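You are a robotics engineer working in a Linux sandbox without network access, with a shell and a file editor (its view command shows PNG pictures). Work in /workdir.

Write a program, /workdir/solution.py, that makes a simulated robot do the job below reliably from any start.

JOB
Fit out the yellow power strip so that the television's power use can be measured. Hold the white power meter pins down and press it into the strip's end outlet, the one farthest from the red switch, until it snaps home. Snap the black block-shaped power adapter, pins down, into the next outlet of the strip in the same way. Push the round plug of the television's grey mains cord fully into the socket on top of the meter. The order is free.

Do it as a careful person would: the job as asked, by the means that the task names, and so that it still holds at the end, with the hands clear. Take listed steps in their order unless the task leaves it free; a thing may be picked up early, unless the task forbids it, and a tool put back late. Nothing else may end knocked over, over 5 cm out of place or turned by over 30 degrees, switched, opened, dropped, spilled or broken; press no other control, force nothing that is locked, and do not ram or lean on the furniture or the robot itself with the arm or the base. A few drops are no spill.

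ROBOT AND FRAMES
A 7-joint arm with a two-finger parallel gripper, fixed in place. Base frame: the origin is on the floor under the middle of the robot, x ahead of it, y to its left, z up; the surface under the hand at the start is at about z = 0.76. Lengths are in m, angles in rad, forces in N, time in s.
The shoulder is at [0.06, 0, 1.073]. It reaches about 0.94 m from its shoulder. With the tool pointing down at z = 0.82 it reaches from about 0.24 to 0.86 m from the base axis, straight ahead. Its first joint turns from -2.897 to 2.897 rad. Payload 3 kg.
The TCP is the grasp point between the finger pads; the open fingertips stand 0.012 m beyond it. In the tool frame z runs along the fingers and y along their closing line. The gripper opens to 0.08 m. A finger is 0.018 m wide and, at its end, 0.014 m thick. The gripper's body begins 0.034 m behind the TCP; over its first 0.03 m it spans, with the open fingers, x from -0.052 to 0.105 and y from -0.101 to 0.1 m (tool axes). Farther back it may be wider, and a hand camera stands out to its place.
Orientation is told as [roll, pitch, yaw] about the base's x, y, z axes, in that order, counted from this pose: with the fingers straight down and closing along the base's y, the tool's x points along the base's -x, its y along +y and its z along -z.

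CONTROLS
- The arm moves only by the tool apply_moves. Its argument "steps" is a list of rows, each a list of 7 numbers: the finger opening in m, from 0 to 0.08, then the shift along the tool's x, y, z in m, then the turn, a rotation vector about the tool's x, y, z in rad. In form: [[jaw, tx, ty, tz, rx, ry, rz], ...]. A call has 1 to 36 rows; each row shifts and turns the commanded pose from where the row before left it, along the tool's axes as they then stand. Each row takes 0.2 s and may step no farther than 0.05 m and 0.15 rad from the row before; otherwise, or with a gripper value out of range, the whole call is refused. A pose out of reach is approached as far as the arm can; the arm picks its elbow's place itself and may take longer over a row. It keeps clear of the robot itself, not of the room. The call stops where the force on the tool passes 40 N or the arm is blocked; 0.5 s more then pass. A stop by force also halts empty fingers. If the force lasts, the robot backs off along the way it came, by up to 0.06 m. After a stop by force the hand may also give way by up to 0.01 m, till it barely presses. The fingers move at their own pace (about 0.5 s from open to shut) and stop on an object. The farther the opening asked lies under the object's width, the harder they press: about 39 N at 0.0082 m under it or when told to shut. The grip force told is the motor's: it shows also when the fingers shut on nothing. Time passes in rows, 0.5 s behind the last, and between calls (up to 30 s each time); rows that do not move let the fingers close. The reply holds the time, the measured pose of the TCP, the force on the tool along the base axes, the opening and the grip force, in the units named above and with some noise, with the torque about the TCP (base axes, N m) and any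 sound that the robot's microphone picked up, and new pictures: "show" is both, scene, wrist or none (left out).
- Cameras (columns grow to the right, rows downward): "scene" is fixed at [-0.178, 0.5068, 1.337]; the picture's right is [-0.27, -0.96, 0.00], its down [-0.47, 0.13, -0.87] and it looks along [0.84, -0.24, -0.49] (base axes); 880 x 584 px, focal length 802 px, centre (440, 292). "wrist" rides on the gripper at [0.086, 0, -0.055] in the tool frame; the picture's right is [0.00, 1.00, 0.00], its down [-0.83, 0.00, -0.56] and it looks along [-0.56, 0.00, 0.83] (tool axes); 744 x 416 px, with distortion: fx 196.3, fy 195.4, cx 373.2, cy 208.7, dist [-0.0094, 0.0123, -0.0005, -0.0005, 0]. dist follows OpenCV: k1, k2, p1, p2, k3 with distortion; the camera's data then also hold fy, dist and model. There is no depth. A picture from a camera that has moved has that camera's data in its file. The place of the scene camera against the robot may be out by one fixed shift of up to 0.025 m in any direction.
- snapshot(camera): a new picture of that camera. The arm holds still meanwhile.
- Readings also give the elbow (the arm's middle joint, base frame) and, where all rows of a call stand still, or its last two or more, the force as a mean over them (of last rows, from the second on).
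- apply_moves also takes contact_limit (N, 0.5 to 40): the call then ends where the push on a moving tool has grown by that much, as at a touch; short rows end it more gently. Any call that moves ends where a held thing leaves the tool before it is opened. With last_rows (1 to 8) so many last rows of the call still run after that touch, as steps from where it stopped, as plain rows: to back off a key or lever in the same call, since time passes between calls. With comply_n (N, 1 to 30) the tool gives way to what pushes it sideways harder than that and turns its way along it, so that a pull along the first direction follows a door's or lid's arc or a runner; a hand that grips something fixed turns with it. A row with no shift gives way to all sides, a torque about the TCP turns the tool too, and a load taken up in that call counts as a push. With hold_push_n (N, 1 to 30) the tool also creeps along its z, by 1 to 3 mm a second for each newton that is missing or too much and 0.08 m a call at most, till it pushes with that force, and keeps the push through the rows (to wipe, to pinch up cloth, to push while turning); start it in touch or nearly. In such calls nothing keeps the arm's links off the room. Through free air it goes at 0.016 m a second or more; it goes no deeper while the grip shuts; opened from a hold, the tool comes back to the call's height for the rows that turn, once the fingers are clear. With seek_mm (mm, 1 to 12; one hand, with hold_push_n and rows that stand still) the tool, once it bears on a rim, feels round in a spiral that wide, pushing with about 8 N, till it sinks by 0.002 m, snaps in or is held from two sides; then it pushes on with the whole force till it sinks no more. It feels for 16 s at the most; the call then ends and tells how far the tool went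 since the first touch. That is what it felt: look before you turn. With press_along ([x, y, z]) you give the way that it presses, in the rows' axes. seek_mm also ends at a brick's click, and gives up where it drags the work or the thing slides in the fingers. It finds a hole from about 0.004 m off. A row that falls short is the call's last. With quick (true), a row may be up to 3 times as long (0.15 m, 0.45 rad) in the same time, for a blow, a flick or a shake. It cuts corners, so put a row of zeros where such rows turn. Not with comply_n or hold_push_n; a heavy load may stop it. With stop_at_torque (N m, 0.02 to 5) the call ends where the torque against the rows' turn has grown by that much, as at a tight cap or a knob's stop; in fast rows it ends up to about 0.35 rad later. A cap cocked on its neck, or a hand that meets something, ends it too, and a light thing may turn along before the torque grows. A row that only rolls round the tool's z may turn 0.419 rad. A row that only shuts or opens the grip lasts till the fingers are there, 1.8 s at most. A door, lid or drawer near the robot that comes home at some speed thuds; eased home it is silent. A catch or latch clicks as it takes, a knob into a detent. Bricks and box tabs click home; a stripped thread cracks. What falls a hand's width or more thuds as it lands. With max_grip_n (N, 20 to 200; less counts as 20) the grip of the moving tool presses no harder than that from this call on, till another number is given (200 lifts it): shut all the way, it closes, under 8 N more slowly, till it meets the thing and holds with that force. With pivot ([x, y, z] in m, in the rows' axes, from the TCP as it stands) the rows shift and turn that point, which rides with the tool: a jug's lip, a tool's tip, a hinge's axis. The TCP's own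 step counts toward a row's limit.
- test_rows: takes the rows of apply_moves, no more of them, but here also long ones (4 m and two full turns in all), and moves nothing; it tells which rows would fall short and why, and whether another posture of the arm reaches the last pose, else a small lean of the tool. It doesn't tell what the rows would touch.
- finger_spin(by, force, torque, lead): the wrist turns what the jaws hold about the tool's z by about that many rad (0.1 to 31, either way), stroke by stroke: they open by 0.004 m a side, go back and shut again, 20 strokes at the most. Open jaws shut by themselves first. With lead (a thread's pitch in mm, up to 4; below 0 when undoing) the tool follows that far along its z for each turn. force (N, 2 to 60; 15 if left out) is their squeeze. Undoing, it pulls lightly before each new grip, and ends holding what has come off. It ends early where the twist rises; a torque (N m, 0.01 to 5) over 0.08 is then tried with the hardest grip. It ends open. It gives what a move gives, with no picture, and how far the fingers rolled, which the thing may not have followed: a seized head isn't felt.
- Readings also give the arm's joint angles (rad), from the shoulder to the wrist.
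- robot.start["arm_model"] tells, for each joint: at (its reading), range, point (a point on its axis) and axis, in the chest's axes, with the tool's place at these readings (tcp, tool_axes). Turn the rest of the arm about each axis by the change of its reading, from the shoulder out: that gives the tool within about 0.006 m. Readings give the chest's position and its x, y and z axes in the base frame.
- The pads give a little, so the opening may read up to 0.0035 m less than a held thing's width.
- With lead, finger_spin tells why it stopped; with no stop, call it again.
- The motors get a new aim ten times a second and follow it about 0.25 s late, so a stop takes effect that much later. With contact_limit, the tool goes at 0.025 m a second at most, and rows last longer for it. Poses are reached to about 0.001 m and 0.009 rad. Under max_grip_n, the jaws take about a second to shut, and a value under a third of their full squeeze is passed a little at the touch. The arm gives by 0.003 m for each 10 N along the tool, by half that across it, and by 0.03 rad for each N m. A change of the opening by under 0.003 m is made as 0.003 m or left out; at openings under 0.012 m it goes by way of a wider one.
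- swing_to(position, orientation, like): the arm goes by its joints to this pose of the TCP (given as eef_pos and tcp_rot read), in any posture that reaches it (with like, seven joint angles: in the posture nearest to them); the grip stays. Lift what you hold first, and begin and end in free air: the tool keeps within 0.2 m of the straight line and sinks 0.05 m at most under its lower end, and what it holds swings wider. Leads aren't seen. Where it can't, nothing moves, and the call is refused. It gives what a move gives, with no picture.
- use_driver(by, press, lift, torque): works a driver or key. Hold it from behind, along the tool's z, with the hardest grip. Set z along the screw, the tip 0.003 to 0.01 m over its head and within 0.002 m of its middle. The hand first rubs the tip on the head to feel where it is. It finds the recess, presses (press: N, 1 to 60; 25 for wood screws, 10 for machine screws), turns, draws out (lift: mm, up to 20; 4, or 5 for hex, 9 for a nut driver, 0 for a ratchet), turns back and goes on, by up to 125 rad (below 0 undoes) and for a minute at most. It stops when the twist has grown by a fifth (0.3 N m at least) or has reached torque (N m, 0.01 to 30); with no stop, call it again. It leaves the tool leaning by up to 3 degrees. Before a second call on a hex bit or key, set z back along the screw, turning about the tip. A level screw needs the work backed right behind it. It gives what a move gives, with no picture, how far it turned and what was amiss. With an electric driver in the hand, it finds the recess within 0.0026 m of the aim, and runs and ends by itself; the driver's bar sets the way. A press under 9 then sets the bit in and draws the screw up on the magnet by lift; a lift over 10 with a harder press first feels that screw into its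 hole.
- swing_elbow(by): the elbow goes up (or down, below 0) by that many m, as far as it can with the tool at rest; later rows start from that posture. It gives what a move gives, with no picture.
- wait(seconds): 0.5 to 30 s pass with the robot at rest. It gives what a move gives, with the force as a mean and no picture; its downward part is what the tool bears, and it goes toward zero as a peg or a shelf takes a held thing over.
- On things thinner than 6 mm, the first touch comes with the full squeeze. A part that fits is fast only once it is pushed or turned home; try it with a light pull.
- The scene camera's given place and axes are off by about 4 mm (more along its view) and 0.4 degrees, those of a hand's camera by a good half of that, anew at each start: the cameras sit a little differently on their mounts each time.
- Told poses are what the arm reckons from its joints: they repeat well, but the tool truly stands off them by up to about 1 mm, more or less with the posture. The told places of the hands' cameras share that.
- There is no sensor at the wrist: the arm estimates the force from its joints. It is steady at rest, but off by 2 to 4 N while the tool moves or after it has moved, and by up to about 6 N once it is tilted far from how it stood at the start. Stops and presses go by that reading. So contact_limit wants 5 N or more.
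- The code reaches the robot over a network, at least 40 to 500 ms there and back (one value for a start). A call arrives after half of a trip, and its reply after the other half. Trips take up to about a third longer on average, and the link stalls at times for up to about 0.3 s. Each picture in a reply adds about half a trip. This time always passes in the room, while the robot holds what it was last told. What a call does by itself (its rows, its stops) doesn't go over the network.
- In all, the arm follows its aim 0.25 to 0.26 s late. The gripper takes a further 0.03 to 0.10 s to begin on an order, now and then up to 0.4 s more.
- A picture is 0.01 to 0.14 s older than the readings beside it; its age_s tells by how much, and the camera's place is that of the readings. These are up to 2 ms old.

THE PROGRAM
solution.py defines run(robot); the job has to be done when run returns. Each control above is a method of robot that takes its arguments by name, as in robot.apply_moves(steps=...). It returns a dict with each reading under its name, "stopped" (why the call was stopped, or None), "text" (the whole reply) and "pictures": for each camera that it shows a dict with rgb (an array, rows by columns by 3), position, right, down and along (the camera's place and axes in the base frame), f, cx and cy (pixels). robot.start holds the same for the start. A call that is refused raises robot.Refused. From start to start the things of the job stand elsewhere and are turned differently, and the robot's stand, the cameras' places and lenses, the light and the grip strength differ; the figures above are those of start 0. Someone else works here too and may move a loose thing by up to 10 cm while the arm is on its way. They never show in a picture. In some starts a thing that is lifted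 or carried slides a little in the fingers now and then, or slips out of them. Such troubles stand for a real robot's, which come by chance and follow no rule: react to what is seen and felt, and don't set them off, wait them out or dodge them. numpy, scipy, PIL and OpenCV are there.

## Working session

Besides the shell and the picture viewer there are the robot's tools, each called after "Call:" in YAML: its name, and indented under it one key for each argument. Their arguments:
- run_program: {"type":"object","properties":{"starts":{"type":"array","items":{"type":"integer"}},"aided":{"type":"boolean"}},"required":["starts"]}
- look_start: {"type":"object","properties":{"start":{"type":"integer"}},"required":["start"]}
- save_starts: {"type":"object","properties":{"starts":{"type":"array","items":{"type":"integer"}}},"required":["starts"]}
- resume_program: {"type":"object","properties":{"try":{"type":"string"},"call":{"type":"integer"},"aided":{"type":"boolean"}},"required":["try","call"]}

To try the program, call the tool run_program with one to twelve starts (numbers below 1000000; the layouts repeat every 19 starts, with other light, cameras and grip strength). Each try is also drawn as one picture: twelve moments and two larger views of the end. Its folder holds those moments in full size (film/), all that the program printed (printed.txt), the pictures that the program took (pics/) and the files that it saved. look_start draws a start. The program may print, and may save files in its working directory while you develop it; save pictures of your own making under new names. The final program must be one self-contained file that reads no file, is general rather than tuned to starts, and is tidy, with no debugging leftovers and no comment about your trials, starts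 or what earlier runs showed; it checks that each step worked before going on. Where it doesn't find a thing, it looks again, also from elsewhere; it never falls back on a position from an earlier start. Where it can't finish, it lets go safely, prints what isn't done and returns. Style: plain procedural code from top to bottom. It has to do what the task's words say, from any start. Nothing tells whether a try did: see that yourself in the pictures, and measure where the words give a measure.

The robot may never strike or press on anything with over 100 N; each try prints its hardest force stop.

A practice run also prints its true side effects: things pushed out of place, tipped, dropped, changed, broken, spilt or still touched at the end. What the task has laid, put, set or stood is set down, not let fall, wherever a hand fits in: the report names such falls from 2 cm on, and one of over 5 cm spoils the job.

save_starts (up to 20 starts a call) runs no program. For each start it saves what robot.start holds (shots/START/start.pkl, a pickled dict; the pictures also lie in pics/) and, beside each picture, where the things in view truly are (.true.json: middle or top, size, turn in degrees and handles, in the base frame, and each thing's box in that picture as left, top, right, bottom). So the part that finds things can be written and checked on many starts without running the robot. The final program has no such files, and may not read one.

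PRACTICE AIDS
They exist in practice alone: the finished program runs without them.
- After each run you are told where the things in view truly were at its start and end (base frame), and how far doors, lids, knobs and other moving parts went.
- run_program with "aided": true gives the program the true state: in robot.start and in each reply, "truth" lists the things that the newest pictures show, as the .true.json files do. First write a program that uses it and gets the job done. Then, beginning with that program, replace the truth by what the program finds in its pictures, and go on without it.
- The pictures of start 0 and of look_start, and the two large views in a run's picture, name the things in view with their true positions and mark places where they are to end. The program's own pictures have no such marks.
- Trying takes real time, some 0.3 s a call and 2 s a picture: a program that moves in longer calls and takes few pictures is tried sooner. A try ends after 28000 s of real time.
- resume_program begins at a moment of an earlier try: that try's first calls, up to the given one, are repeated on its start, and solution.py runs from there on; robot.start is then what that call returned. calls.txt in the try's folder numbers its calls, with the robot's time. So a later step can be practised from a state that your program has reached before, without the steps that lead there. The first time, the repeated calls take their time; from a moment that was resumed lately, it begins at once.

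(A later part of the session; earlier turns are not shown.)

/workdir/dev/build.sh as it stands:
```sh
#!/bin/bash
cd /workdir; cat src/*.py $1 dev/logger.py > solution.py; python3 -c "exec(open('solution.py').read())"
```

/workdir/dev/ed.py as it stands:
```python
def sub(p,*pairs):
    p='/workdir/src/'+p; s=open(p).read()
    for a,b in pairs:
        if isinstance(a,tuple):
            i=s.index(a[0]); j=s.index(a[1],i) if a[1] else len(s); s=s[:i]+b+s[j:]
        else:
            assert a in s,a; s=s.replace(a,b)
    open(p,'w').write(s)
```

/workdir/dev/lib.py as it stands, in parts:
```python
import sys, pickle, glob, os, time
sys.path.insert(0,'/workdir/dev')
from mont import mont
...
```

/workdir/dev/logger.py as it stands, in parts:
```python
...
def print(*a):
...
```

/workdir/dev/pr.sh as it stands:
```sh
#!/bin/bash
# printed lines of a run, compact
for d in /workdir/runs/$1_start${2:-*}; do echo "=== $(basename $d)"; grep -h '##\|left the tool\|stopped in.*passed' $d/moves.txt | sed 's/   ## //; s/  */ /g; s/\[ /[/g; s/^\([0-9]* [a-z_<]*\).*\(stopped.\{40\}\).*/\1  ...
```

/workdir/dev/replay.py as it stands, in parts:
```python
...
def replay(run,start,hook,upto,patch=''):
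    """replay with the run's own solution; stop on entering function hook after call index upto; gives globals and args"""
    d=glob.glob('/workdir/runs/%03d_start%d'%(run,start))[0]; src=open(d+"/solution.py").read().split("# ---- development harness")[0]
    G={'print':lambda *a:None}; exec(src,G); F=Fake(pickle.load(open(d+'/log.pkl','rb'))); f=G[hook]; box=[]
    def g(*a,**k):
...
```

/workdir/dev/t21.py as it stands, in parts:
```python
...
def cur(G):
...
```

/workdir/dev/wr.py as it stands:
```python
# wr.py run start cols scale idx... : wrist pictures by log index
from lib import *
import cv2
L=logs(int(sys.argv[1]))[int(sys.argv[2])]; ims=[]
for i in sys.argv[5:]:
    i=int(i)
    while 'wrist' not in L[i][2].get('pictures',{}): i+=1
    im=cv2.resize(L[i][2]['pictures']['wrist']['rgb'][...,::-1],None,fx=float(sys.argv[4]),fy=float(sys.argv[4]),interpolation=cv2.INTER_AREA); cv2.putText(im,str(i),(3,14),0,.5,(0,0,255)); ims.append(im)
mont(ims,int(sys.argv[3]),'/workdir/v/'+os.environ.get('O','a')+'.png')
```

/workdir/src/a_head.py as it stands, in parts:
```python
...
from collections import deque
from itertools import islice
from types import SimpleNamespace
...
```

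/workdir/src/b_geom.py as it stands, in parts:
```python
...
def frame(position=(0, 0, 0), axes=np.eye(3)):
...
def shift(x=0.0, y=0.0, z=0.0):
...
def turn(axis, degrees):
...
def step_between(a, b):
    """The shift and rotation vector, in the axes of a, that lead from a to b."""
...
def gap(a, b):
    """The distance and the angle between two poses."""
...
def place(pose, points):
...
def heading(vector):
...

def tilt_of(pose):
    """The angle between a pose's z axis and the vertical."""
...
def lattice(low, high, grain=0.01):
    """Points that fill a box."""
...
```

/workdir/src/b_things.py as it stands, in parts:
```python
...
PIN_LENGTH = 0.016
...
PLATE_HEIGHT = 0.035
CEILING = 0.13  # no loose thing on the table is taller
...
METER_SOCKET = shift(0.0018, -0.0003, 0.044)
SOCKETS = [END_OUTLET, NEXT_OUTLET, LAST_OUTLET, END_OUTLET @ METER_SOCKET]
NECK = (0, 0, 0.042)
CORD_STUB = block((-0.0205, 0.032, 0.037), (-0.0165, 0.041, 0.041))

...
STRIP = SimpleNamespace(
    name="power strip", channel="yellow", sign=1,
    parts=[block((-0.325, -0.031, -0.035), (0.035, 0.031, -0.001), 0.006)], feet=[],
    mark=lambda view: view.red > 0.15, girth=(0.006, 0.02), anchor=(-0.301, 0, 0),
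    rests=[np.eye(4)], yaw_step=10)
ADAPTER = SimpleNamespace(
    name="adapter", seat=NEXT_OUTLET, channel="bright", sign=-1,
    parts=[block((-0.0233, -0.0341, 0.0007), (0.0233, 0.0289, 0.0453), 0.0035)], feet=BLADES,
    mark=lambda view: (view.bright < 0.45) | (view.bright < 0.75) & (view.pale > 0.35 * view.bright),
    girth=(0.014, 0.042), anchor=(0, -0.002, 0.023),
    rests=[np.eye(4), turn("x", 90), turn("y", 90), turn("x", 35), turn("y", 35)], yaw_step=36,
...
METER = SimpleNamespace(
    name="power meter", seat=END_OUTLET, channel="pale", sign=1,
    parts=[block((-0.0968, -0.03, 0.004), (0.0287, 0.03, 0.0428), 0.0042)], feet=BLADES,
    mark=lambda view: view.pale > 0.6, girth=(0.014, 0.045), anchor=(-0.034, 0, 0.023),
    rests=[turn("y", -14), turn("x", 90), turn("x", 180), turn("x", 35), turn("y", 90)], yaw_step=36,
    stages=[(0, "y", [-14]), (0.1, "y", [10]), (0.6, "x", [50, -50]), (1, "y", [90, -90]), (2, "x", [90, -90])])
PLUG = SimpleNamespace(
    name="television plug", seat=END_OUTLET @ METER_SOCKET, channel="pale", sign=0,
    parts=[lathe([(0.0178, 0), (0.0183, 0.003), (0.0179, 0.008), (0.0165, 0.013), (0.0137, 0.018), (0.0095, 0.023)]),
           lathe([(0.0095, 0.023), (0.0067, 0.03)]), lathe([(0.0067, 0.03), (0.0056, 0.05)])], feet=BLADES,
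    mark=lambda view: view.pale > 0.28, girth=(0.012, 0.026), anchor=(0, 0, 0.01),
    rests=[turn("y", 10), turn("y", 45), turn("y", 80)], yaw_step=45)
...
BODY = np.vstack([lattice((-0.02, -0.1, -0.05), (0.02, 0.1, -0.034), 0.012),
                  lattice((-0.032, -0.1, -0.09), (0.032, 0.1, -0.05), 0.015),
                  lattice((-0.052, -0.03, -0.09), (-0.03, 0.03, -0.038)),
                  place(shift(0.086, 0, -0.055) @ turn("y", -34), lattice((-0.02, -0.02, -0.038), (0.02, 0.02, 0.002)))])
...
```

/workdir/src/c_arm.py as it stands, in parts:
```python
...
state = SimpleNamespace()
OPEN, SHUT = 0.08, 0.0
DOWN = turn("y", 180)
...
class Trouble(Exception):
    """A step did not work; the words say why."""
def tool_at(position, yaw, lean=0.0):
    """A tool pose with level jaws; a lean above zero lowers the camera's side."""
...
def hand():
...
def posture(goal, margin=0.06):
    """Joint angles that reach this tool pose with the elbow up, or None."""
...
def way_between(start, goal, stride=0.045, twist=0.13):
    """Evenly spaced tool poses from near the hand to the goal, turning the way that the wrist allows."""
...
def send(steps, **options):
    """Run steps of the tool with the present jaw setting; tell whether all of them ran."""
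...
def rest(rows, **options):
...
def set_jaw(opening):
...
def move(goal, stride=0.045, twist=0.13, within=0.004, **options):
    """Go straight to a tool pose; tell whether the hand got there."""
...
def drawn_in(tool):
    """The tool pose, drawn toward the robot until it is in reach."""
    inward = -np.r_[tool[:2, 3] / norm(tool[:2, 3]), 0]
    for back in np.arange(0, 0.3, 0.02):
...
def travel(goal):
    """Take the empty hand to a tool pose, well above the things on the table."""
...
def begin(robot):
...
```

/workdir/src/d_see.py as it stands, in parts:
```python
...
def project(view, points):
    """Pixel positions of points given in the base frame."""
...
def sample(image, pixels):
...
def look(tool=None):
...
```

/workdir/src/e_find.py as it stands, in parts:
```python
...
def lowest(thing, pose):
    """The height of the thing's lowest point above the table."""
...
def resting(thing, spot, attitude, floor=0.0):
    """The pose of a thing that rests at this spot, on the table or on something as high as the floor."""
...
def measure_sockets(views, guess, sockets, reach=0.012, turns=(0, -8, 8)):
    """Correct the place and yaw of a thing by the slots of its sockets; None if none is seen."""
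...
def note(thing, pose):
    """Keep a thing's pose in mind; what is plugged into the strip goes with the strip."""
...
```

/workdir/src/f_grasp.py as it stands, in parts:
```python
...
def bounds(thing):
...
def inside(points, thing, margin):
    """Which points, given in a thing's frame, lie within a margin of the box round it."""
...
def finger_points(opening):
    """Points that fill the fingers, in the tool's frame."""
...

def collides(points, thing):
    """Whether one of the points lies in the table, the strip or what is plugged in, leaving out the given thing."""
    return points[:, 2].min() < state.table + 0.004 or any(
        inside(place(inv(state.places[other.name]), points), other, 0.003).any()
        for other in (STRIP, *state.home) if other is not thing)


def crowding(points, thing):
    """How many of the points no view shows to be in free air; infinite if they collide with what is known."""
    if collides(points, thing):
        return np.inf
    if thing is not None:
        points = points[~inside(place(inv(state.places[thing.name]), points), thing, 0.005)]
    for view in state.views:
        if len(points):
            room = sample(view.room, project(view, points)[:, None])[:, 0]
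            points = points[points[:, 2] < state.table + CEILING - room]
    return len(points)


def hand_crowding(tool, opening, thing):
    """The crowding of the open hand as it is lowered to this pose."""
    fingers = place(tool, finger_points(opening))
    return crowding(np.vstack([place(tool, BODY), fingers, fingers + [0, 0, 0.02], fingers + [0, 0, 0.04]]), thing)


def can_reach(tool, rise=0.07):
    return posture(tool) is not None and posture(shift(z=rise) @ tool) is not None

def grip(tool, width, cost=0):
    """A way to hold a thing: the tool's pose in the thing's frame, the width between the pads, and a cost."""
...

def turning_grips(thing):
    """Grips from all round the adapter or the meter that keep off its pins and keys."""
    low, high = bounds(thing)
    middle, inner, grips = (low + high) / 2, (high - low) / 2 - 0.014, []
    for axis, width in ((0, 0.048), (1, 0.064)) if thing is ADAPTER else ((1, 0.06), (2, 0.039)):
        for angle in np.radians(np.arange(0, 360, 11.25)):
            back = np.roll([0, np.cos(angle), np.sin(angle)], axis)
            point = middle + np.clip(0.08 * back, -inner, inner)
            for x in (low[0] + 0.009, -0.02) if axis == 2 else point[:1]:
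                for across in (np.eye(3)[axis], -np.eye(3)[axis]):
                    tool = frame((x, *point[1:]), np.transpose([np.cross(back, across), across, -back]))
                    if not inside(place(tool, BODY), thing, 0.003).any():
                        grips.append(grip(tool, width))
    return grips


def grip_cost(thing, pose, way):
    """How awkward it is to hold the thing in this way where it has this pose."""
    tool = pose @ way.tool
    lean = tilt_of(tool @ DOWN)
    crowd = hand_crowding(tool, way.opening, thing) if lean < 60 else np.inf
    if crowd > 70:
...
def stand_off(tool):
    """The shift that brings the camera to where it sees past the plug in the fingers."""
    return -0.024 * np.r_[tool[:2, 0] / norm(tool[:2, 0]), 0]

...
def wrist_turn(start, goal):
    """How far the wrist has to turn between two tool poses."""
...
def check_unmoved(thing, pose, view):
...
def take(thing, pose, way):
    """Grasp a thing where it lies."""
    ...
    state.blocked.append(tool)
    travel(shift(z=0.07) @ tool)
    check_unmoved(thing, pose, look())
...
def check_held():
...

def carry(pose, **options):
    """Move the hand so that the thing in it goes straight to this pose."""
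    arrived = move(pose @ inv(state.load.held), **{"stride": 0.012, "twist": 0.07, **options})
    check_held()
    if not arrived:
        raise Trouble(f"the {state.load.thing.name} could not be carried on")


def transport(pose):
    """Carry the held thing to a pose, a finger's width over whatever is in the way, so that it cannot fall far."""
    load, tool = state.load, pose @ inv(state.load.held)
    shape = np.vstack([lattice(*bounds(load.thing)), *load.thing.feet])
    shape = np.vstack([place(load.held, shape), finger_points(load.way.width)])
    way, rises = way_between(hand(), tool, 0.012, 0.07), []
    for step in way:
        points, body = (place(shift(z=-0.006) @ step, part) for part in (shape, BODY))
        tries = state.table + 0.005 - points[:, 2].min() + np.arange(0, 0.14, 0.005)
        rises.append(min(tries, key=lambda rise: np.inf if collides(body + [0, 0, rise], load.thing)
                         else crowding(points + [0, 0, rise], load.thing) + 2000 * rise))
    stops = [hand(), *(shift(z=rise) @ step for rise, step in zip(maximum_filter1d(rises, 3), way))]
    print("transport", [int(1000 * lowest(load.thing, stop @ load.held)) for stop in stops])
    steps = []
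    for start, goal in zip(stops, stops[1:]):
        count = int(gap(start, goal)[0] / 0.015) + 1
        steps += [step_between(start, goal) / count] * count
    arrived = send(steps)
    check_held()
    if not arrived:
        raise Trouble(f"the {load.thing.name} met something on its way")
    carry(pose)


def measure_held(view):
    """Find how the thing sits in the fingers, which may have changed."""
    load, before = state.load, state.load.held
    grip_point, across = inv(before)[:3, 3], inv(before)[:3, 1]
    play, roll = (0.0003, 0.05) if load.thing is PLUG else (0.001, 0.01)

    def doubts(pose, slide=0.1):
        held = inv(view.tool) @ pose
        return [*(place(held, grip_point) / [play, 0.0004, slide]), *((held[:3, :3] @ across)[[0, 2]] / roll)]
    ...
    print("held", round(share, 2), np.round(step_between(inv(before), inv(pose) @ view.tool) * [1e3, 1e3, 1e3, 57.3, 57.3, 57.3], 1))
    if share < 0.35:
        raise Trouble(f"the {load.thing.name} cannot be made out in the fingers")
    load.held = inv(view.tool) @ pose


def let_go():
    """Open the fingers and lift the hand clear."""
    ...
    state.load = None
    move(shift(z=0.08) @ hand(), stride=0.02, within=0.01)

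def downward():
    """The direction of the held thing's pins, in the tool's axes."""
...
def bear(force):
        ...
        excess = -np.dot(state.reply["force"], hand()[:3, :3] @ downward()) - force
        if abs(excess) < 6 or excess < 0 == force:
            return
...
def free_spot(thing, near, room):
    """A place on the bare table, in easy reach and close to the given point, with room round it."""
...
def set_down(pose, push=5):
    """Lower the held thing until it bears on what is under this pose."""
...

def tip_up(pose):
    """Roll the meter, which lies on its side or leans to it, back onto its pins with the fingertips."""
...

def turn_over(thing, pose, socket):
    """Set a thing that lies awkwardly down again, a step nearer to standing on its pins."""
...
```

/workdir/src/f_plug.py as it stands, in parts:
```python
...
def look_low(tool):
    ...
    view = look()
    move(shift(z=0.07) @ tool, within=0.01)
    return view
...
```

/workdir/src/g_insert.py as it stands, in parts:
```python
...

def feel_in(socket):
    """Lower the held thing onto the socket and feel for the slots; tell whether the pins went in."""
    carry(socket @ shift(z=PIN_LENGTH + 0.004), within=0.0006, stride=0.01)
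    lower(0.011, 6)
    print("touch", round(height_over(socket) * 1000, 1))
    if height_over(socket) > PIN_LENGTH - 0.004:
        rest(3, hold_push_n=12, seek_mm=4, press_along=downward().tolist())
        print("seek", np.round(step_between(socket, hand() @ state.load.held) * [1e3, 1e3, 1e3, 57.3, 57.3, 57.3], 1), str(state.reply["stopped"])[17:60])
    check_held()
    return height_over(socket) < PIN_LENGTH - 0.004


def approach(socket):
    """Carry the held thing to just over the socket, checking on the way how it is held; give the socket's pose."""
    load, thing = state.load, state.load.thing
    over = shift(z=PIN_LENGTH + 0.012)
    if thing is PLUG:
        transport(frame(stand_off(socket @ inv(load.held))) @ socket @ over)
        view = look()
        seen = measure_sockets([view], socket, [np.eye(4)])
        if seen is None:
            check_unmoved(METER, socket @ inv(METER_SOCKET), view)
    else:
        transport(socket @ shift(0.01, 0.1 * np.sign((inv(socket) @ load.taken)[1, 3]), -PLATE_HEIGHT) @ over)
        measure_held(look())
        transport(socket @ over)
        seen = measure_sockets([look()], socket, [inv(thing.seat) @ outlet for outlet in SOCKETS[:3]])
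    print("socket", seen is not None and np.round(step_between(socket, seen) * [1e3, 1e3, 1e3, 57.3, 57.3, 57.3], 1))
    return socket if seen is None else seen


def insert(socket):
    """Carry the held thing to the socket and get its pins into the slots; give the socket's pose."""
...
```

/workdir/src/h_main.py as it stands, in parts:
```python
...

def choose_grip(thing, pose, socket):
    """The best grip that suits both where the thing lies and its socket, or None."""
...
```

View /workdir/v/a.png

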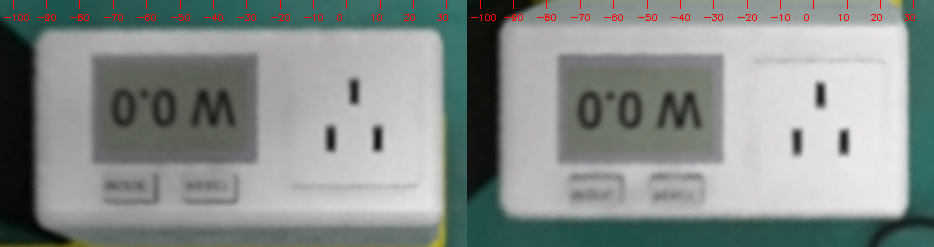

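```bash
cd /workdir; cat > /tmp/e.py <<'EOF'
import sys; sys.path.insert(0,'/workdir/dev')
from ed import sub
sub('b_things.py',("CORD_STUB =","METER_KEYS = np.array([(-0.077, 0.011, 0.04), (-0.031, 0.027, 0.049)])\nCORD_STUB ="))
sub('b_geom.py',("def tilt_of",'''def level(vector):
    """The level unit vector with the same heading."""
    return turn("z", heading(vector))[:3, 0]


def tilt_of'''))
sub('c_arm.py',("inward = -np.r_[tool[:2, 3] / norm(tool[:2, 3]), 0]","inward = -level(tool[:3, 3])"))
sub('f_grasp.py',
(("def collides","def hand_crowding"),'''def collides(points, thing):
    """Whether one of the points lies in the strip or what is plugged in, leaving out the given thing."""
    return any(inside(place(inv(state.places[other.name]), points), other, 0.003).any()
               for other in (STRIP, *state.home) if other is not thing)


def crowding(points, thing):
    """How many of the points no view shows to be in free air; infinite if they collide with what is known."""
    if points[:, 2].min() < state.table + 0.004 or collides(points, thing):
        return np.inf
    if thing is not None:
        points = points[~inside(place(inv(state.places[thing.name]), points), thing, 0.005)]
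    for view in state.views:
        if len(points):
            room = sample(view.room, project(view, points)[:, None])[:, 0]
            points = points[points[:, 2] < state.table + CEILING - room]
    return len(points)


def over(tool, distance):
    """The tool pose from which the fingers slide down along a thing's sides to this one."""
    up = np.array([0, 0, 1]) - tool[2, 1] * tool[:3, 1]
    return frame(distance * up / norm(up)) @ tool


'''),
("""    fingers = place(tool, finger_points(opening))
    return crowding(np.vstack([place(tool, BODY), fingers, fingers + [0, 0, 0.02], fingers + [0, 0, 0.04]]), thing)
""","""    fingers = [place(over(tool, distance), finger_points(opening)) for distance in (0, 0.02, 0.04)]
    return crowding(np.vstack([place(tool, BODY), *fingers]), thing)
"""),
("posture(shift(z=rise) @ tool)","posture(over(tool, rise))"),
(("def turning_grips","def grip_cost"),'''def turning_grips(thing):
    """Grips from all round the adapter or the meter that keep off the meter's keys."""
    low, high = bounds(thing)
    if thing is ADAPTER:
        sides = ((0, None, 0.048), (1, None, 0.064))
    else:
        sides = ((1, None, 0.06), (2, low[0] + 0.009, 0.039), (2, -0.015, 0.044))
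    grips = []
    for (axis, x, width), (depth, cost), angle, sign in product(sides, ((0.014, 0), (0.006, 80)), range(32), (1, -1)):
        back, across = np.roll(turn("x", 11.25 * angle)[:3, 1], axis), sign * np.eye(3)[axis]
        inner = (high - low) / 2 - depth
        point = (low + high) / 2 + np.clip(0.08 * back, -inner, inner)
        tool = frame((x or point[0], *point[1:]), np.transpose([np.cross(back, across), across, -back]))
        fingers = place(tool, finger_points(width))
        on_keys = thing is METER and np.all((fingers > METER_KEYS[0]) & (fingers < METER_KEYS[1]), axis=1).any()
        if not on_keys and not inside(place(tool, BODY), thing, 0.003).any():
            grips.append(grip(tool, width, cost))
    return grips


'''),
("-0.024 * np.r_[tool[:2, 0] / norm(tool[:2, 0]), 0]","-0.024 * level(tool[:3, 0])"),
("travel(shift(z=0.07) @ tool)","travel(over(tool, 0.07))"),
(("def carry","def measure_held"),'''def carry(pose, **options):
    """Move the hand so that the thing in it goes straight to this pose."""
    arrived = move(pose @ inv(state.load.held), stride=0.01, twist=0.07, contact_limit=12, **options)
    check_held()
    if not arrived:
        raise Trouble(f"the {state.load.thing.name} could not be carried on")


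def route(pose):
    """Tool poses that take the held thing to a pose, a finger's width over whatever is in the way, so that it
    cannot fall far; and for each, whether the thing would brush the strip if it slid down in the fingers."""
    load = state.load
    shape = np.vstack([lattice(*bounds(load.thing)), *load.thing.feet])
    shape = np.vstack([place(load.held, shape), finger_points(load.way.width)])
    way, rises = way_between(hand(), pose @ inv(load.held), 0.012, 0.07), []
    for step in way:
        points, body = (place(shift(z=-0.007) @ step, part) for part in (shape, BODY))
        tries = state.table + 0.005 + np.arange(0, 0.14, 0.005) - min(points[:, 2].min(), body[:, 2].min())
        rises.append(min(tries, key=lambda rise: np.inf if collides(body + [0, 0, rise], load.thing)
                         else crowding(points + [0, 0, rise], load.thing) + 2000 * rise))
    stops = [shift(z=rise) @ step for rise, step in zip(maximum_filter1d(rises, 3), way)]
    return stops, [collides(place(shift(z=-0.025) @ stop, shape), load.thing) for stop in stops]


def transport(pose):
    """Carry the held thing to a pose in legs, and look after each how it is held; give those views."""
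    views, stalls = [], 0
    while len(views) < 25 and stalls < 3:
        stops, risky = route(pose)
        leg = [hand(), *stops[:1 + np.count_nonzero(np.cumsum(np.where(risky[1:], 5, 1)) <= 10)]]
        print("transport", [int(1000 * lowest(state.load.thing, stop @ state.load.held)) for stop in leg])
        steps = []
        for start, goal in zip(leg, leg[1:]):
            count = int(gap(start, goal)[0] / 0.015) + 1
            steps += [step_between(start, goal) / count] * count
        smooth = send(steps, contact_limit=12)
        check_held()
        views.append(look())
        measure_held(views[-1])
        if smooth and leg[-1] is stops[-1]:
            carry(pose)
            return views
        stalls += not smooth
    raise Trouble(f"the {state.load.thing.name} met something on its way")


'''),
('''    """Find how the thing sits in the fingers, which may have changed."""''','''    """Find how the thing sits in the fingers, which may have changed; tell whether it could be made out."""'''),
("""    if share < 0.35:
        raise Trouble(f"the {load.thing.name} cannot be made out in the fingers")
    load.held = inv(view.tool) @ pose
""","""    if share > 0.35:
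        load.held = inv(view.tool) @ pose
    return share > 0.35
"""),
("    move(shift(z=0.08) @ hand(), stride=0.02, within=0.01)","    move(over(hand(), 0.07), stride=0.02, within=0.01)"),
("abs(excess) < 6 or excess < 0 == force","abs(excess) < 6 or (force == 0 and excess < 0)"),
(("def tip_up(pose):",None),'''def sweep(thing, pose, tips):
    """Lead the shut fingertips through these points to push a thing; tell whether there is room to do so."""
    for yaw in (0, 180):
        stroke = [tool_at(tip + [0, 0, 0.012], heading(tips[-1] - tips[0]) + yaw) for tip in tips]
        if all(can_reach(tool) and hand_crowding(tool, SHUT, thing) < 70 for tool in stroke):
            state.jaw = SHUT
            travel(over(stroke[0], 0.07))
            check_unmoved(thing, pose, look())
            if not move(stroke[0], within=0.0015, contact_limit=8):
                raise Trouble(f"the fingers met something on their way to the {thing.name}")
            send([step_between(a, b) for a, b in zip(stroke, stroke[1:])], contact_limit=12)
            move(over(hand(), 0.07), within=0.01)
            return True
    return False


def tip_up(pose):
    """Roll the meter, which lies on its side or leans to it, back onto its pins; tell whether there is room."""
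    side, ahead, hull = np.sign(pose[2, 1]), -level(pose[:3, 2]), np.vstack(METER.parts + METER.feet)
    rolled, arc = pose, []
    for _ in range(int(np.degrees(np.arctan2(abs(pose[2, 1]), pose[2, 2])) / 6)):
        arc.append(place(rolled, (-0.012, 0.023 * side, 0.043)) - 0.009 * ahead)
        pivot = hull[place(rolled @ turn("x", -6 * side), hull)[:, 2].argmin()]
        rolled = rolled @ frame(pivot) @ turn("x", -6 * side) @ frame(-pivot)
    landing = place(frame(0.015 * ahead) @ rolled, lattice(*bounds(METER)))
    print("tip up", round(tilt_of(pose)), collides(landing, METER))
    return not collides(landing, METER) and sweep(METER, pose, [arc[0] - 0.015 * ahead, *arc])


def shove(thing, pose, spot):
    """Push a thing toward a spot that has more room round it; tell whether the fingers can get behind it."""
    middle = place(pose, (-0.01 if thing is METER else 0, 0, 0.023))
    body = place(pose, lattice(*bounds(thing), 0.005))
    for veer in (0, 45, -45):
        ahead = turn("z", heading(spot - middle) + veer)[:3, 0]
        lane = body[abs(np.cross(body - middle, ahead)[:, 2]) < 0.016]
        height = max(lane[:, 2].max() - 0.012, state.table + PLATE_HEIGHT + 0.004)
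        behind = ((lane[lane[:, 2] > height - 0.005] - middle) @ ahead).min(initial=0) - 0.016
        tips = [np.r_[(middle + (behind + along) * ahead)[:2], height] for along in np.arange(0, 0.05, 0.008)]
        print("shove", veer, round(heading(ahead)))
        if not collides(body + 0.02 * ahead + [0, 0, 0.004], thing) and sweep(thing, pose, tips):
            return True
    return False


def turn_over(thing, pose, socket):
    """Set a thing that lies awkwardly down again where there is room, a step nearer to standing on its pins."""
    spot = free_spot(thing, place(pose, thing.anchor), 0.09)
    goals = []
    for steps_left, axis, angles in thing.stages:
        for angle, yaw in product(angles, range(0, 360, 30)):
            goal = resting(thing, spot, turn("z", yaw) @ turn(axis, angle))
            facing = -goal[:3, 0] @ socket[:3, 0] if steps_left < 0.5 else goal[:3, 2] @ level(spot)
            goals.append((500 * steps_left + 50 * facing, goal))
    options = [(cost + worth + grip_cost(thing, goal, way) + wrist_turn(pose @ way.tool, goal @ way.tool) / 3, way, goal)
               for way, cost in islice(usable_grips(thing, pose, turning_grips(thing)), 50) for worth, goal in goals]
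    for cost, way, goal in sorted(options, key=lambda option: option[0]):
        if np.isfinite(cost) and can_reach(goal @ way.tool):
            print("turn over", round(cost), round(tilt_of(pose)), "->", round(tilt_of(goal)), np.round(spot, 3), "lean", round(tilt_of(goal @ way.tool @ DOWN)))
            take(thing, pose, way)
            set_down(goal)
            let_go()
            return
    if not shove(thing, pose, spot):
        raise Trouble(f"there is no way to take hold of the {thing.name}")


'''))
sub('a_head.py',("from itertools import islice","from itertools import islice, product"))
sub('f_plug.py',("travel(shift(z=0.07) @ tool)","travel(over(tool, 0.07))"),("move(shift(z=0.07) @ tool, within","move(over(tool, 0.07), within"))
sub('g_insert.py',
(("def feel_in","def insert"),'''def feel_in(socket):
    """Lower the held thing onto the socket and feel for the slots; tell whether the pins went in."""
    carry(socket @ shift(z=PIN_LENGTH + 0.004), within=0.0006)
    lower(0.011, 6)
    entered = max(height_over(socket), PIN_LENGTH) - 0.004
    print("touch", round(height_over(socket) * 1000, 1))
    if height_over(socket) > entered:
        rest(3, hold_push_n=12, seek_mm=4, press_along=downward().tolist())
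        print("seek", np.round(step_between(socket, hand() @ state.load.held) * [1e3, 1e3, 1e3, 57.3, 57.3, 57.3], 1), str(state.reply["stopped"])[17:60])
    check_held()
    return height_over(socket) < entered


def approach(socket):
    """Carry the held thing to just over the socket; give the socket's pose as it is seen on the way."""
    thing, goal = state.load.thing, socket @ shift(z=PIN_LENGTH + 0.012)
    if thing is PLUG:
        goal = frame(stand_off(socket @ inv(state.load.held))) @ goal
    views = transport(goal)
    outlets = [inv(thing.seat) @ outlet for outlet in (SOCKETS[3:] if thing is PLUG else SOCKETS[:3])]
    for back, view in enumerate(views[:-5:-1]):
        seen = measure_sockets([view], socket, outlets)
        if seen is not None:
            print("socket", back, np.round(step_between(socket, seen) * [1e3, 1e3, 1e3, 57.3, 57.3, 57.3], 1))
            return seen
    print("socket unseen")
    if thing is PLUG:
        check_unmoved(METER, socket @ inv(METER_SOCKET), views[-1])
    return socket


'''),
("""        measure_held(look())
        load.held""","""        if not measure_held(look()):
            raise Trouble(f"the {load.thing.name} cannot be made out in the fingers")
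        load.held"""))
sub('h_main.py',("move(shift(z=0.08) @ hand(), stride=0.02, within=0.01)","move(over(hand(), 0.07), stride=0.02, within=0.01)"))
EOF
python3 /tmp/e.py; sed -i 's/^def measure_held(view):\n    w,k/XX/' dev/logger.py; dev/build.sh dev/d7.py; cat > dev/t25.py <<'EOF'
from t21 import *
run,st=int(sys.argv[1]),int(sys.argv[2])
for upto in map(int,sys.argv[3:]):
    G,a,F=replay(run,st,'choose_grip',upto)
    H=cur(G); globals().update(H); thing=H[{'adapter':'ADAPTER','power meter':'METER','television plug':'PLUG'}[a[0].name]]
    def tk(*a): raise Stop
    H['take']=tk; H['travel']=tk; t=time.time()
    print(F.i,'in socket frame',np.round(step_between(a[2],a[1])*[1e3,1e3,1e3,57.3,57.3,57.3]), 'tilt',round(tilt_of(a[1])), choose_grip(thing,a[1],a[2]) is not None)
    for f in (lambda:H['tip_up'](a[1]) if abs(a[1][2,1])>.4 and thing is METER else 0, lambda:H['turn_over'](thing,a[1],a[2]), lambda:H['shove'](thing,a[1],free_spot(thing,place(a[1],thing.anchor),.09))):
        try: print('   ->',f())
        except Stop: print('   -> goes')
        except Trouble as e: print('   ->',e)
    print(round(time.time()-t,1),'s')
EOF
cd dev; sed -i 's/exec(src,G); F=Fake/exec(src,G); G.setdefault("set_printoptions",None); F=Fake/' replay.py; python3 t25.py 23 6 110; python3 t25.py 23 7 175 200 225
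```

```text
110 in socket frame [ -0. -64. -17.  -0. -15.   0.] tilt 15 False
   -> 0
turn over 155 15 -> 14 [0.458 0.405 0.772] lean 20
   -> goes
shove 0 -168
   -> goes
0.4 s
178 in socket frame [ 23. -72.  -5.  89. -12. -12.] tilt 90 False
tip up 90 True
   -> False
turn over 516 90 -> 50 [0.515 0.47  0.77 ] lean 41
   -> goes
shove 0 180
   -> goes
0.8 sTraceback (most recent call last):
  File "/workdir/dev/t25.py", line 4, in <module>
    G,a,F=replay(run,st,'choose_grip',upto)
          ~~~~~~^^^^^^^^^^^^^^^^^^^^^^^^^^^
  File "/workdir/dev/replay.py", line 14, in replay
    d=glob.glob('/workdir/runs/%03d_start%d'%(run,start))[0]; src=open(d+"/solution.py").read().split("# ---- development harness")[0]
                ~~~~~~~~~~~~~~~~~~~~~~~~~~~~^~~~~~~~~~~~
TypeError: %d format: a real number is required, not function
```

```bash
cd /workdir; cat > /tmp/e.py <<'EOF'
import sys; sys.path.insert(0,'/workdir/dev')
from ed import sub
sub('f_grasp.py',
("""            facing = -goal[:3, 0] @ socket[:3, 0] if steps_left < 0.5 else goal[:3, 2] @ level(spot)
""","""            if steps_left < 0.5:
                facing = -goal[:3, 0] @ socket[:3, 0]
            else:
                righted = place(frame(-0.05 * level(goal[:3, 2])) @ goal, lattice(*bounds(thing)))
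                facing = goal[:3, 2] @ level(spot) + 6 * collides(righted, thing)
"""))
EOF
python3 /tmp/e.py; cat > dev/d7.py <<'EOF'
# practice of recoveries: let the thing go near the strip's edge, then see whether a pressing grip can be regained
def run(robot):
    begin(robot); rng=np.random.default_rng(int(robot.start['eef_pos'][0]*1e4))
    global insert
    real=insert; left={'adapter':3,'power meter':2}
    def drop(socket):
        load=state.load
        if not left[load.thing.name]: return real(socket)
        left[load.thing.name]-=1
        y=-rng.uniform(0.02,0.08); roll=rng.uniform(-20,20) if y<-0.055 else 0
        transport(socket@shift(0.005,y,0.028+abs(roll)*0.0004)@turn('x',roll)@turn('y',rng.uniform(-15,5)))
        print('DROP y %.3f roll %.0f'%(y,roll))
        set_jaw(OPEN); note(load.thing,hand()@load.held); state.load=None
        raise Trouble('dropped')
    insert=drop
    for thing in (ADAPTER,METER):
      for _ in range(3):
        if thing not in state.home: plug_in(thing)
    print('DONE',len(state.home))
EOF
cat >> dev/logger.py <<'EOF'
_is=inspect_strip
def inspect_strip(pose):
    p=_is(pose); old=state.places.get(STRIP.name)
    if p is None or old is None or gap(p,old)[0]>0.003: print('STRIP',p is not None and (np.round(p[:2,3],3),round(heading(p[:3,0]),1)))
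    return p
EOF
dev/build.sh dev/d7.py
```

```text
(no output)
```

Call:
run_program:
  starts: [6,8]
  aided: true

```text
start 6: the program ran to its end; ended at 866 s after 506 calls; force stops 0; side effects: none; picture: runs/024_start6/film.png
truly, at the start (base frame, m): second board outlet middle [0.457, 0.535, 0.794], turned -33.0 degrees; right board outlet middle [0.565, 0.465, 0.794], turned -33.0 degrees; television plug middle [0.54, 0.331, 0.783], turned 62.0 degrees; meter outlet middle [0.391, 0.301, 0.82], turned -52.0 degrees; power adapter middle [0.343, 0.471, 0.791], turned -45.0 degrees; meter mode key middle [0.366, 0.365, 0.804], slid to -0.0 (shut 0.0, open 0.001); meter reset key middle [0.381, 0.346, 0.81], slid to -0.0 (shut 0.0, open 0.001); power board switch middle [0.312, 0.628, 0.796], turned to 12.0 degrees (shut -12.0, open 12.0); power meter middle [0.374, 0.323, 0.782], turned -52.0 degrees; power board middle [0.443, 0.544, 0.777], turned -33.0 degrees; coiled av lead middle [0.409, 0.773, 0.806], turned -53.0 degrees
truly, at the end (base frame, m): television plug middle [0.572, 0.34, 0.783], turned 59.0 degrees; meter outlet middle [0.568, 0.464, 0.838], turned -33.0 degrees; meter reset key middle [0.543, 0.504, 0.84], slid to -0.0 (shut 0.0, open 0.001); meter mode key middle [0.523, 0.517, 0.84], slid to -0.0 (shut 0.0, open 0.001); power meter middle [0.538, 0.484, 0.809], turned -33.0 degrees; power adapter middle [0.457, 0.533, 0.811], turned -33.0 degrees; power board middle [0.444, 0.545, 0.777], turned -33.0 degrees; gamepad plug middle [0.72, 0.486, 0.791], turned -91.0 degrees; gamepad cord middle [0.737, 0.56, 0.767]; phono plug middle [0.68, 0.694, 0.765], turned -34.0 degrees; console power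 switch middle [0.827, 0.399, 0.832], slid to 0.012 (shut 0.0, open 0.012); phono plug middle [0.695, 0.71, 0.765], turned -28.0 degrees; console reset button middle [0.826, 0.367, 0.831], slid to -0.0 (shut 0.0, open 0.003); adapter cord middle [0.759, 0.659, 0.769]; game cartridge middle [0.865, 0.439, 0.828], turned -91.0 degrees; sixteen-bit game console middle [0.855, 0.439, 0.794], turned -91.0 degrees
truly, parts that move: meter mode key slides from 0 (shut) to 1 (open) mm: -0 at the start, -0 to 0.1 on the way, -0 at the end; meter reset key slides from 0 (shut) to 1 (open) mm: -0 at the start, -0 to 0.2 on the way, -0 at the end; power board switch turns from -12 (shut) to 12 (open) degrees: 12 at the start, 12 to 12 on the way, 12 at the end; console power switch slides from 0 (shut) to 12 (open) mm: 12 at the start, 12 to 12 on the way, 12 at the end; console reset button slides from 0 (shut) to 3 (open) mm: -0 at the start, -0 to -0 on the way, -0 at the end; universal remote louder key slides from 0 (shut) to 1 (open) mm: -0 at the start, -0 to -0 on the way, -0 at the end; universal remote mute key slides from 0 (shut) to 1 (open) mm: -0 at the start, -0 to -0 on the way, -0 at the end

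start 8: the program ran to its end; ended at 911 s after 491 calls; force stops 0; side effects: none; picture: runs/024_start8/film.png
truly, at the start (base frame, m): second board outlet middle [0.493, 0.57, 0.794], turned -33.0 degrees; right board outlet middle [0.6, 0.5, 0.794], turned -33.0 degrees; television plug middle [0.745, 0.271, 0.793], turned 78.0 degrees; meter outlet middle [0.427, 0.337, 0.82], turned -52.0 degrees; power meter middle [0.409, 0.359, 0.782], turned -52.0 degrees; meter reset key middle [0.416, 0.382, 0.81], slid to -0.0 (shut 0.0, open 0.001); meter mode key middle [0.402, 0.4, 0.804], slid to -0.0 (shut 0.0, open 0.001)
truly, at the end (base frame, m): television plug middle [0.745, 0.271, 0.793], turned 78.0 degrees; meter outlet middle [0.601, 0.498, 0.838], turned -33.0 degrees; meter reset key middle [0.576, 0.538, 0.84], slid to -0.0 (shut 0.0, open 0.001); meter mode key middle [0.555, 0.551, 0.84], slid to -0.0 (shut 0.0, open 0.001); power meter middle [0.57, 0.518, 0.809], turned -33.0 degrees; power adapter middle [0.49, 0.567, 0.811], turned -33.0 degrees; power board middle [0.477, 0.579, 0.777], turned -33.0 degrees; gamepad plug middle [0.756, 0.521, 0.791], turned -91.0 degrees; gamepad cord middle [0.772, 0.595, 0.767]; phono plug middle [0.702, 0.723, 0.765], turned -32.0 degrees; adapter cord middle [0.768, 0.698, 0.771]; console power switch middle [0.862, 0.435, 0.832], slid to 0.012 (shut 0.0, open 0.012); phono plug middle [0.731, 0.747, 0.765], turned -28.0 degrees; console reset button middle [0.862, 0.403, 0.831], slid to -0.0 (shut 0.0, open 0.003); universal remote mute key middle [0.727, 0.769, 0.779], slid to -0.0 (shut 0.0, open 0.001); universal remote louder key middle [0.745, 0.762, 0.779], slid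 to -0.0 (shut 0.0, open 0.001)
truly, parts that move: meter reset key slides from 0 (shut) to 1 (open) mm: -0 at the start, -0 to -0 on the way, -0 at the end; meter mode key slides from 0 (shut) to 1 (open) mm: -0 at the start, -0 to -0 on the way, -0 at the end; power board switch turns from -12 (shut) to 12 (open) degrees: 12 at the start, 12 to 12 on the way, 12 at the end; console power switch slides from 0 (shut) to 12 (open) mm: 12 at the start, 12 to 12 on the way, 12 at the end; console reset button slides from 0 (shut) to 3 (open) mm: -0 at the start, -0 to -0 on the way, -0 at the end; universal remote mute key slides from 0 (shut) to 1 (open) mm: -0 at the start, -0 to -0 on the way, -0 at the end; universal remote louder key slides from 0 (shut) to 1 (open) mm: -0 at the start, -0 to -0 on the way, -0 at the end; universal remote right key slides from 0 (shut) to 1 (open) mm: -0 at the start, -0 to -0 on the way, -0 at the end
```

```bash
cd /workdir; dev/pr.sh 024 '*' 'signs\|side view\|depth\|transport \[\|unmoved\|afresh: dropped\|held [01].[0-9]* .-\?[01]\.[0-9]* -\?[01]\.[0-9]* -\?[01]\.[0-9]* -\?[012]\.[0-9]* -\?[012]\.' | cut -c1-150
```

```text
=== 024_start6
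STRIP (array([0.565, 0.464]), np.float64(-32.9))
inspect adapter 0.83 [0.343 0.47 0.799] 1 -0.001
take adapter yaw 45.0 lean 1 theta 0 crowd 0
DROP y -0.052 roll 0
inspect adapter 0.91 [0.433 0.438 0.797] 35 -0.001
inspect adapter 0.85 [0.433 0.438 0.797] 34 -0.001
take adapter yaw -144.0 lean 16 theta 18 crowd 0
DROP y -0.032 roll 0
inspect adapter 0.75 [0.426 0.458 0.798] 35 -0.001
inspect adapter 0.75 [0.426 0.458 0.797] 34 -0.001
take adapter yaw 29.0 lean 16 theta 18 crowd 0
DROP y -0.042 roll 0
inspect adapter 0.72 [0.424 0.468 0.797] 34 -0.002
take adapter yaw 29.0 lean 16 theta 18 crowd 3
socket 0 [-0.4 0. 0. 0. 0. -0. ]
touch 11.7
press 32 snap -0.1 [-1.0, -0.4, -0.8]
seated adapter 0.85
inspect power meter 0.99 [0.373 0.324 0.793] 165 -0.002
take power meter yaw 128.0 lean 15 theta 0 crowd 0
DROP y -0.054 roll 0
inspect power meter 0.93 [0.478 0.427 0.797] 47 0.001
tip up 47 True
shove 0 -161
inspect power meter 0.82 [0.452 0.419 0.792] 89 -0.0
tip up 90 True
turn over 521 90 -> 50 [0.438 0.399 0.771] lean 41
take power meter yaw 120.0 lean 12 theta 90 crowd 1
inspect power meter 0.94 [0.434 0.402 0.796] 47 0.0
tip up 47 False
inspect power meter 0.93 [0.464 0.385 0.792] 15 -0.002
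take power meter yaw 53.0 lean 15 theta 0 crowd 0
DROP y -0.025 roll 0
inspect power meter 0.95 [0.457 0.373 0.782] 3 -0.019
inspect power meter 0.93 [0.457 0.373 0.783] 177 0.0
turn over 592 177 -> 90 [0.457 0.373 0.771] lean 56
take power meter yaw 123.0 lean 34 theta 146 crowd 0
held 1.0 [2.9 0.1 -5.8 0.3 -14.4 -0.1]
inspect power meter 0.93 [0.431 0.323 0.783] 177 0.0
inspect power meter 0.92 [0.431 0.323 0.783] 178 -0.0
turn over 627 178 -> 90 [0.431 0.323 0.771] lean 56
take power meter yaw 60.0 lean 35 theta 146 crowd 2
inspect power meter 0.8 [0.432 0.323 0.822] 90 -0.002
turn over 150 90 -> 10 [0.432 0.323 0.771] lean 57
take power meter yaw 30.0 lean 23 theta 67 crowd 4
held 0.94 [1.5 0.1 2.6 -0.2 -0.7 0.2]
inspect power meter 1.0 [0.415 0.343 0.792] 15 -0.002
take power meter yaw 113.0 lean 15 theta 0 crowd 0
socket 2 [-0. 0.1 0. 0. 0. -0.2]
touch 16.3
seek [2.1 -0.9 1.9 0.1 0.2 -0.1] it sank and bears again, or is held from t
press 32 snap 0.7 [1.0, -0.2, -0.3]
seated power meter 0.92
DONE 2
=== 024_start8
STRIP (array([0.599, 0.499]), np.float64(-32.7))
inspect adapter 0.83 [0.378 0.505 0.799] 1 -0.0
take adapter yaw 45.0 lean 1 theta 0 crowd 0
DROP y -0.042 roll 0
inspect adapter 0.85 [0.451 0.489 0.797] 34 -0.001
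inspect adapter 0.82 [0.451 0.489 0.797] 34 -0.001
take adapter yaw 26.0 lean 16 theta 18 crowd 4
DROP y -0.037 roll 0
inspect adapter 0.78 [0.442 0.5 0.798] 35 0.0
inspect adapter 0.8 [0.442 0.5 0.797] 34 -0.001
turn over 25 34 -> 0 [0.357 0.505 0.771] lean 45
take adapter yaw 73.0 lean 11 theta 45 crowd 2
inspect adapter 0.9 [0.358 0.507 0.799] 1 -0.0
take adapter yaw 90.0 lean 19 theta 18 crowd 2
DROP y -0.075 roll -14
inspect adapter 0.8 [0.434 0.48 0.797] 35 -0.0
turn over -9 35 -> 0 [0.354 0.505 0.771] lean 23
take adapter yaw -117.0 lean 13 theta 23 crowd 1
inspect adapter 0.7 [0.355 0.504 0.799] 1 -0.0
take adapter yaw 60.0 lean 1 theta 0 crowd 1
socket 0 [-0.3 -0.1 0. 0. 0. -0.1]
touch 16.4
seek [-1.1 -2.2 5.5 0.7 -0.5 -0.7] it sank and bears again, or is held from t
press 32 snap 0.4 [1.0, 0.4, -0.7]
seated adapter 0.83
inspect power meter 1.0 [0.407 0.359 0.793] 165 -0.002
take power meter yaw 128.0 lean 15 theta 0 crowd 0
DROP y -0.028 roll 0
inspect power meter 0.9 [0.522 0.443 0.792] 89 0.001
inspect power meter 0.87 [0.522 0.443 0.791] 90 0.0
tip up 90 True
turn over 497 90 -> 50 [0.497 0.418 0.771] lean 41
take power meter yaw 146.0 lean 11 theta 90 crowd 1
held 0.88 [-1.5 -1.8 -0.3 -0.2 -3.9 -1. ]
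held 0.87 [-0.3 0.1 -1.3 -0.2 -3.4 0.1]
inspect power meter 0.92 [0.498 0.418 0.796] 48 0.001
tip up 48 False
inspect power meter 0.98 [0.53 0.411 0.792] 14 -0.016
take power meter yaw 63.0 lean 15 theta 0 crowd 2
DROP y -0.038 roll 0
inspect power meter 0.9 [0.492 0.424 0.792] 89 0.001
inspect power meter 0.87 [0.492 0.424 0.791] 90 0.0
turn over 489 90 -> 50 [0.492 0.419 0.771] lean 40
take power meter yaw 157.0 lean 0 theta 90 crowd 0
held 0.89 [-0. -0.1 -1.3 0.3 -4.6 0.8]
inspect power meter 0.92 [0.494 0.42 0.796] 48 0.001
tip up 48 False
inspect power meter 0.98 [0.525 0.41 0.793] 165 -0.002
take power meter yaw 61.0 lean 15 theta 0 crowd 2
socket unseen
touch 16.7
seek [1. -0.3 2.2 0.2 0.1 0.2] it sank and bears again, or is held from t
press 32 snap 0.9 [-9.2, -8.4, 27.2]
seated power meter 0.93
DONE 2
```

```bash
cd /workdir/dev; cat > t26.py <<'EOF'
from lib import *
# when did the named things move
run,st=int(sys.argv[1]),int(sys.argv[2]); L=pickle.load(open('/workdir/runs/%03d_start%d/log.pkl'%(run,st),'rb')); last={}
for i,(w,k,r) in enumerate(L):
    for x in r.get('truth') or []:
        n=x['name']
        if any(s in n for s in sys.argv[3:]):
            c=np.array(x['centre'])
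            if n not in last or np.linalg.norm(c-last[n])>0.006: print(i,w[:40],n,c,x.get('yaw'),x.get('tilt')); last[n]=c
EOF
python3 t26.py 24 8 'remote mute' 'universal remote\b' 'power adapter' | awk '!/power adapter/ || NR%2==0' | head -40; python3 wr.py 24 8 2 1 1 135
```

```text
15 travel<look<calibrate<inspect_strip<insp universal remote mute key [0.737 0.806 0.779] None None
45 transport<drop<advance<plug_in power adapter [0.456 0.527 0.828] -35.0 6
50 set_jaw<drop<advance<plug_in power adapter [0.455 0.492 0.79 ] -64.0 34
82 transport<drop<advance<plug_in power adapter [0.463 0.512 0.819] -51.0 22
86 transport<drop<advance<plug_in power adapter [0.47  0.527 0.837] -39.0 14
93 set_jaw<drop<advance<plug_in power adapter [0.444 0.505 0.79 ] -17.0 34
126 move<set_down<turn_over<advance<plug_in power adapter [0.358 0.506 0.791] 0.0 2
153 move<carry<transport<drop<advance power adapter [0.456 0.506 0.844] -33.0 14
165 look<look_round<inspect<find universal remote mute key [0.727 0.769 0.779] None None
175 move<set_down<turn_over<advance<plug_in power adapter [0.354 0.504 0.791] -30.0 1
202 transport<approach<insert<drop<advance power adapter [0.434 0.54  0.823] -31.0 0
206 transport<approach<insert<drop<advance power adapter [0.471 0.558 0.838] -32.0 0
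213 move<carry<feel_in<insert<drop power adapter [0.491 0.568 0.83 ] -32.0 0
```

View /workdir/v/a.png

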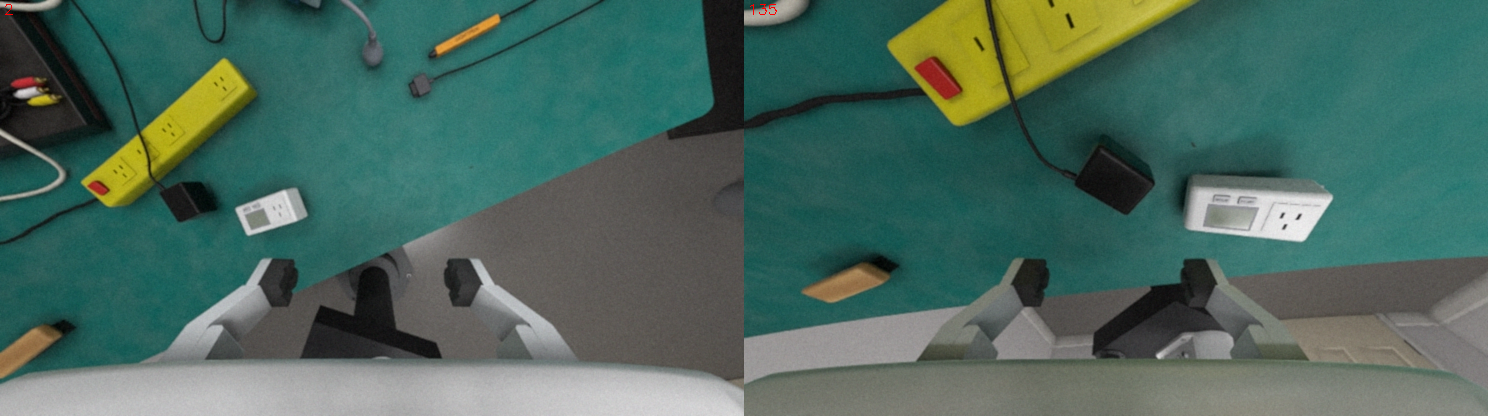

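```bash
cd /workdir; cat > /tmp/e.py <<'EOF'
import sys; sys.path.insert(0,'/workdir/dev')
from ed import sub
sub('f_grasp.py',
(('''    """Set a thing that lies awkwardly''',"    goals = []"),'''    """Set a thing that lies awkwardly down again where there is room, a step nearer to standing on its pins.

    The adapter stays close to its socket, because its cord would drag other things along.
    """
    middle, tethered = place(pose, thing.anchor), thing is ADAPTER
    spot = free_spot(thing, (middle + socket[:3, 3]) / 2, 0.06) if tethered else free_spot(thing, middle, 0.09)
'''),
("            goals.append((500 * steps_left + 50 * facing, goal))","""            pull = tethered * norm(place(goal, CORD_STUB[0]) - place(socket, CORD_STUB[0]))
            goals.append((500 * steps_left + 50 * facing + 2500 * pull, goal))"""),
("    if not shove(thing, pose, spot):","    if not shove(thing, pose):"),
("def shove(thing, pose, spot):","def shove(thing, pose):"),
("    body = place(pose, lattice(*bounds(thing), 0.005))\n","    body, spot = place(pose, lattice(*bounds(thing), 0.005)), free_spot(thing, middle, 0.1)\n"))
EOF
python3 /tmp/e.py; dev/build.sh; cat > dev/q.sh <<'EOF'
#!/bin/bash
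# the notable printed lines of a run
/workdir/dev/pr.sh $1 "${2:-*}" 'signs\|side view\|depth\|transport \[\|unmoved\|afresh: dropped\|held [01].[0-9]* .-\?[01]\.[0-9]* -\?[01]\.[0-9]* -\?[012]\.[0-9]* -\?[012]\.[0-9]* -\?[0123]\.\|is plugged\|seated .* 0.[789]\|press 32 snap\|touch \|socket . .-\?0\.[0-9]* -\?0\.\|it sank and\|take adapter yaw 45\|take power meter yaw 12[789]\|STRIP' | awk '/truth plug/{ if (p ~ /twist|stand/ || p ~ /^held/) print; p=""; next} {print; p=$0}' | cut -c1-150
EOF
chmod +x dev/q.sh
```

```text
(no output)
```

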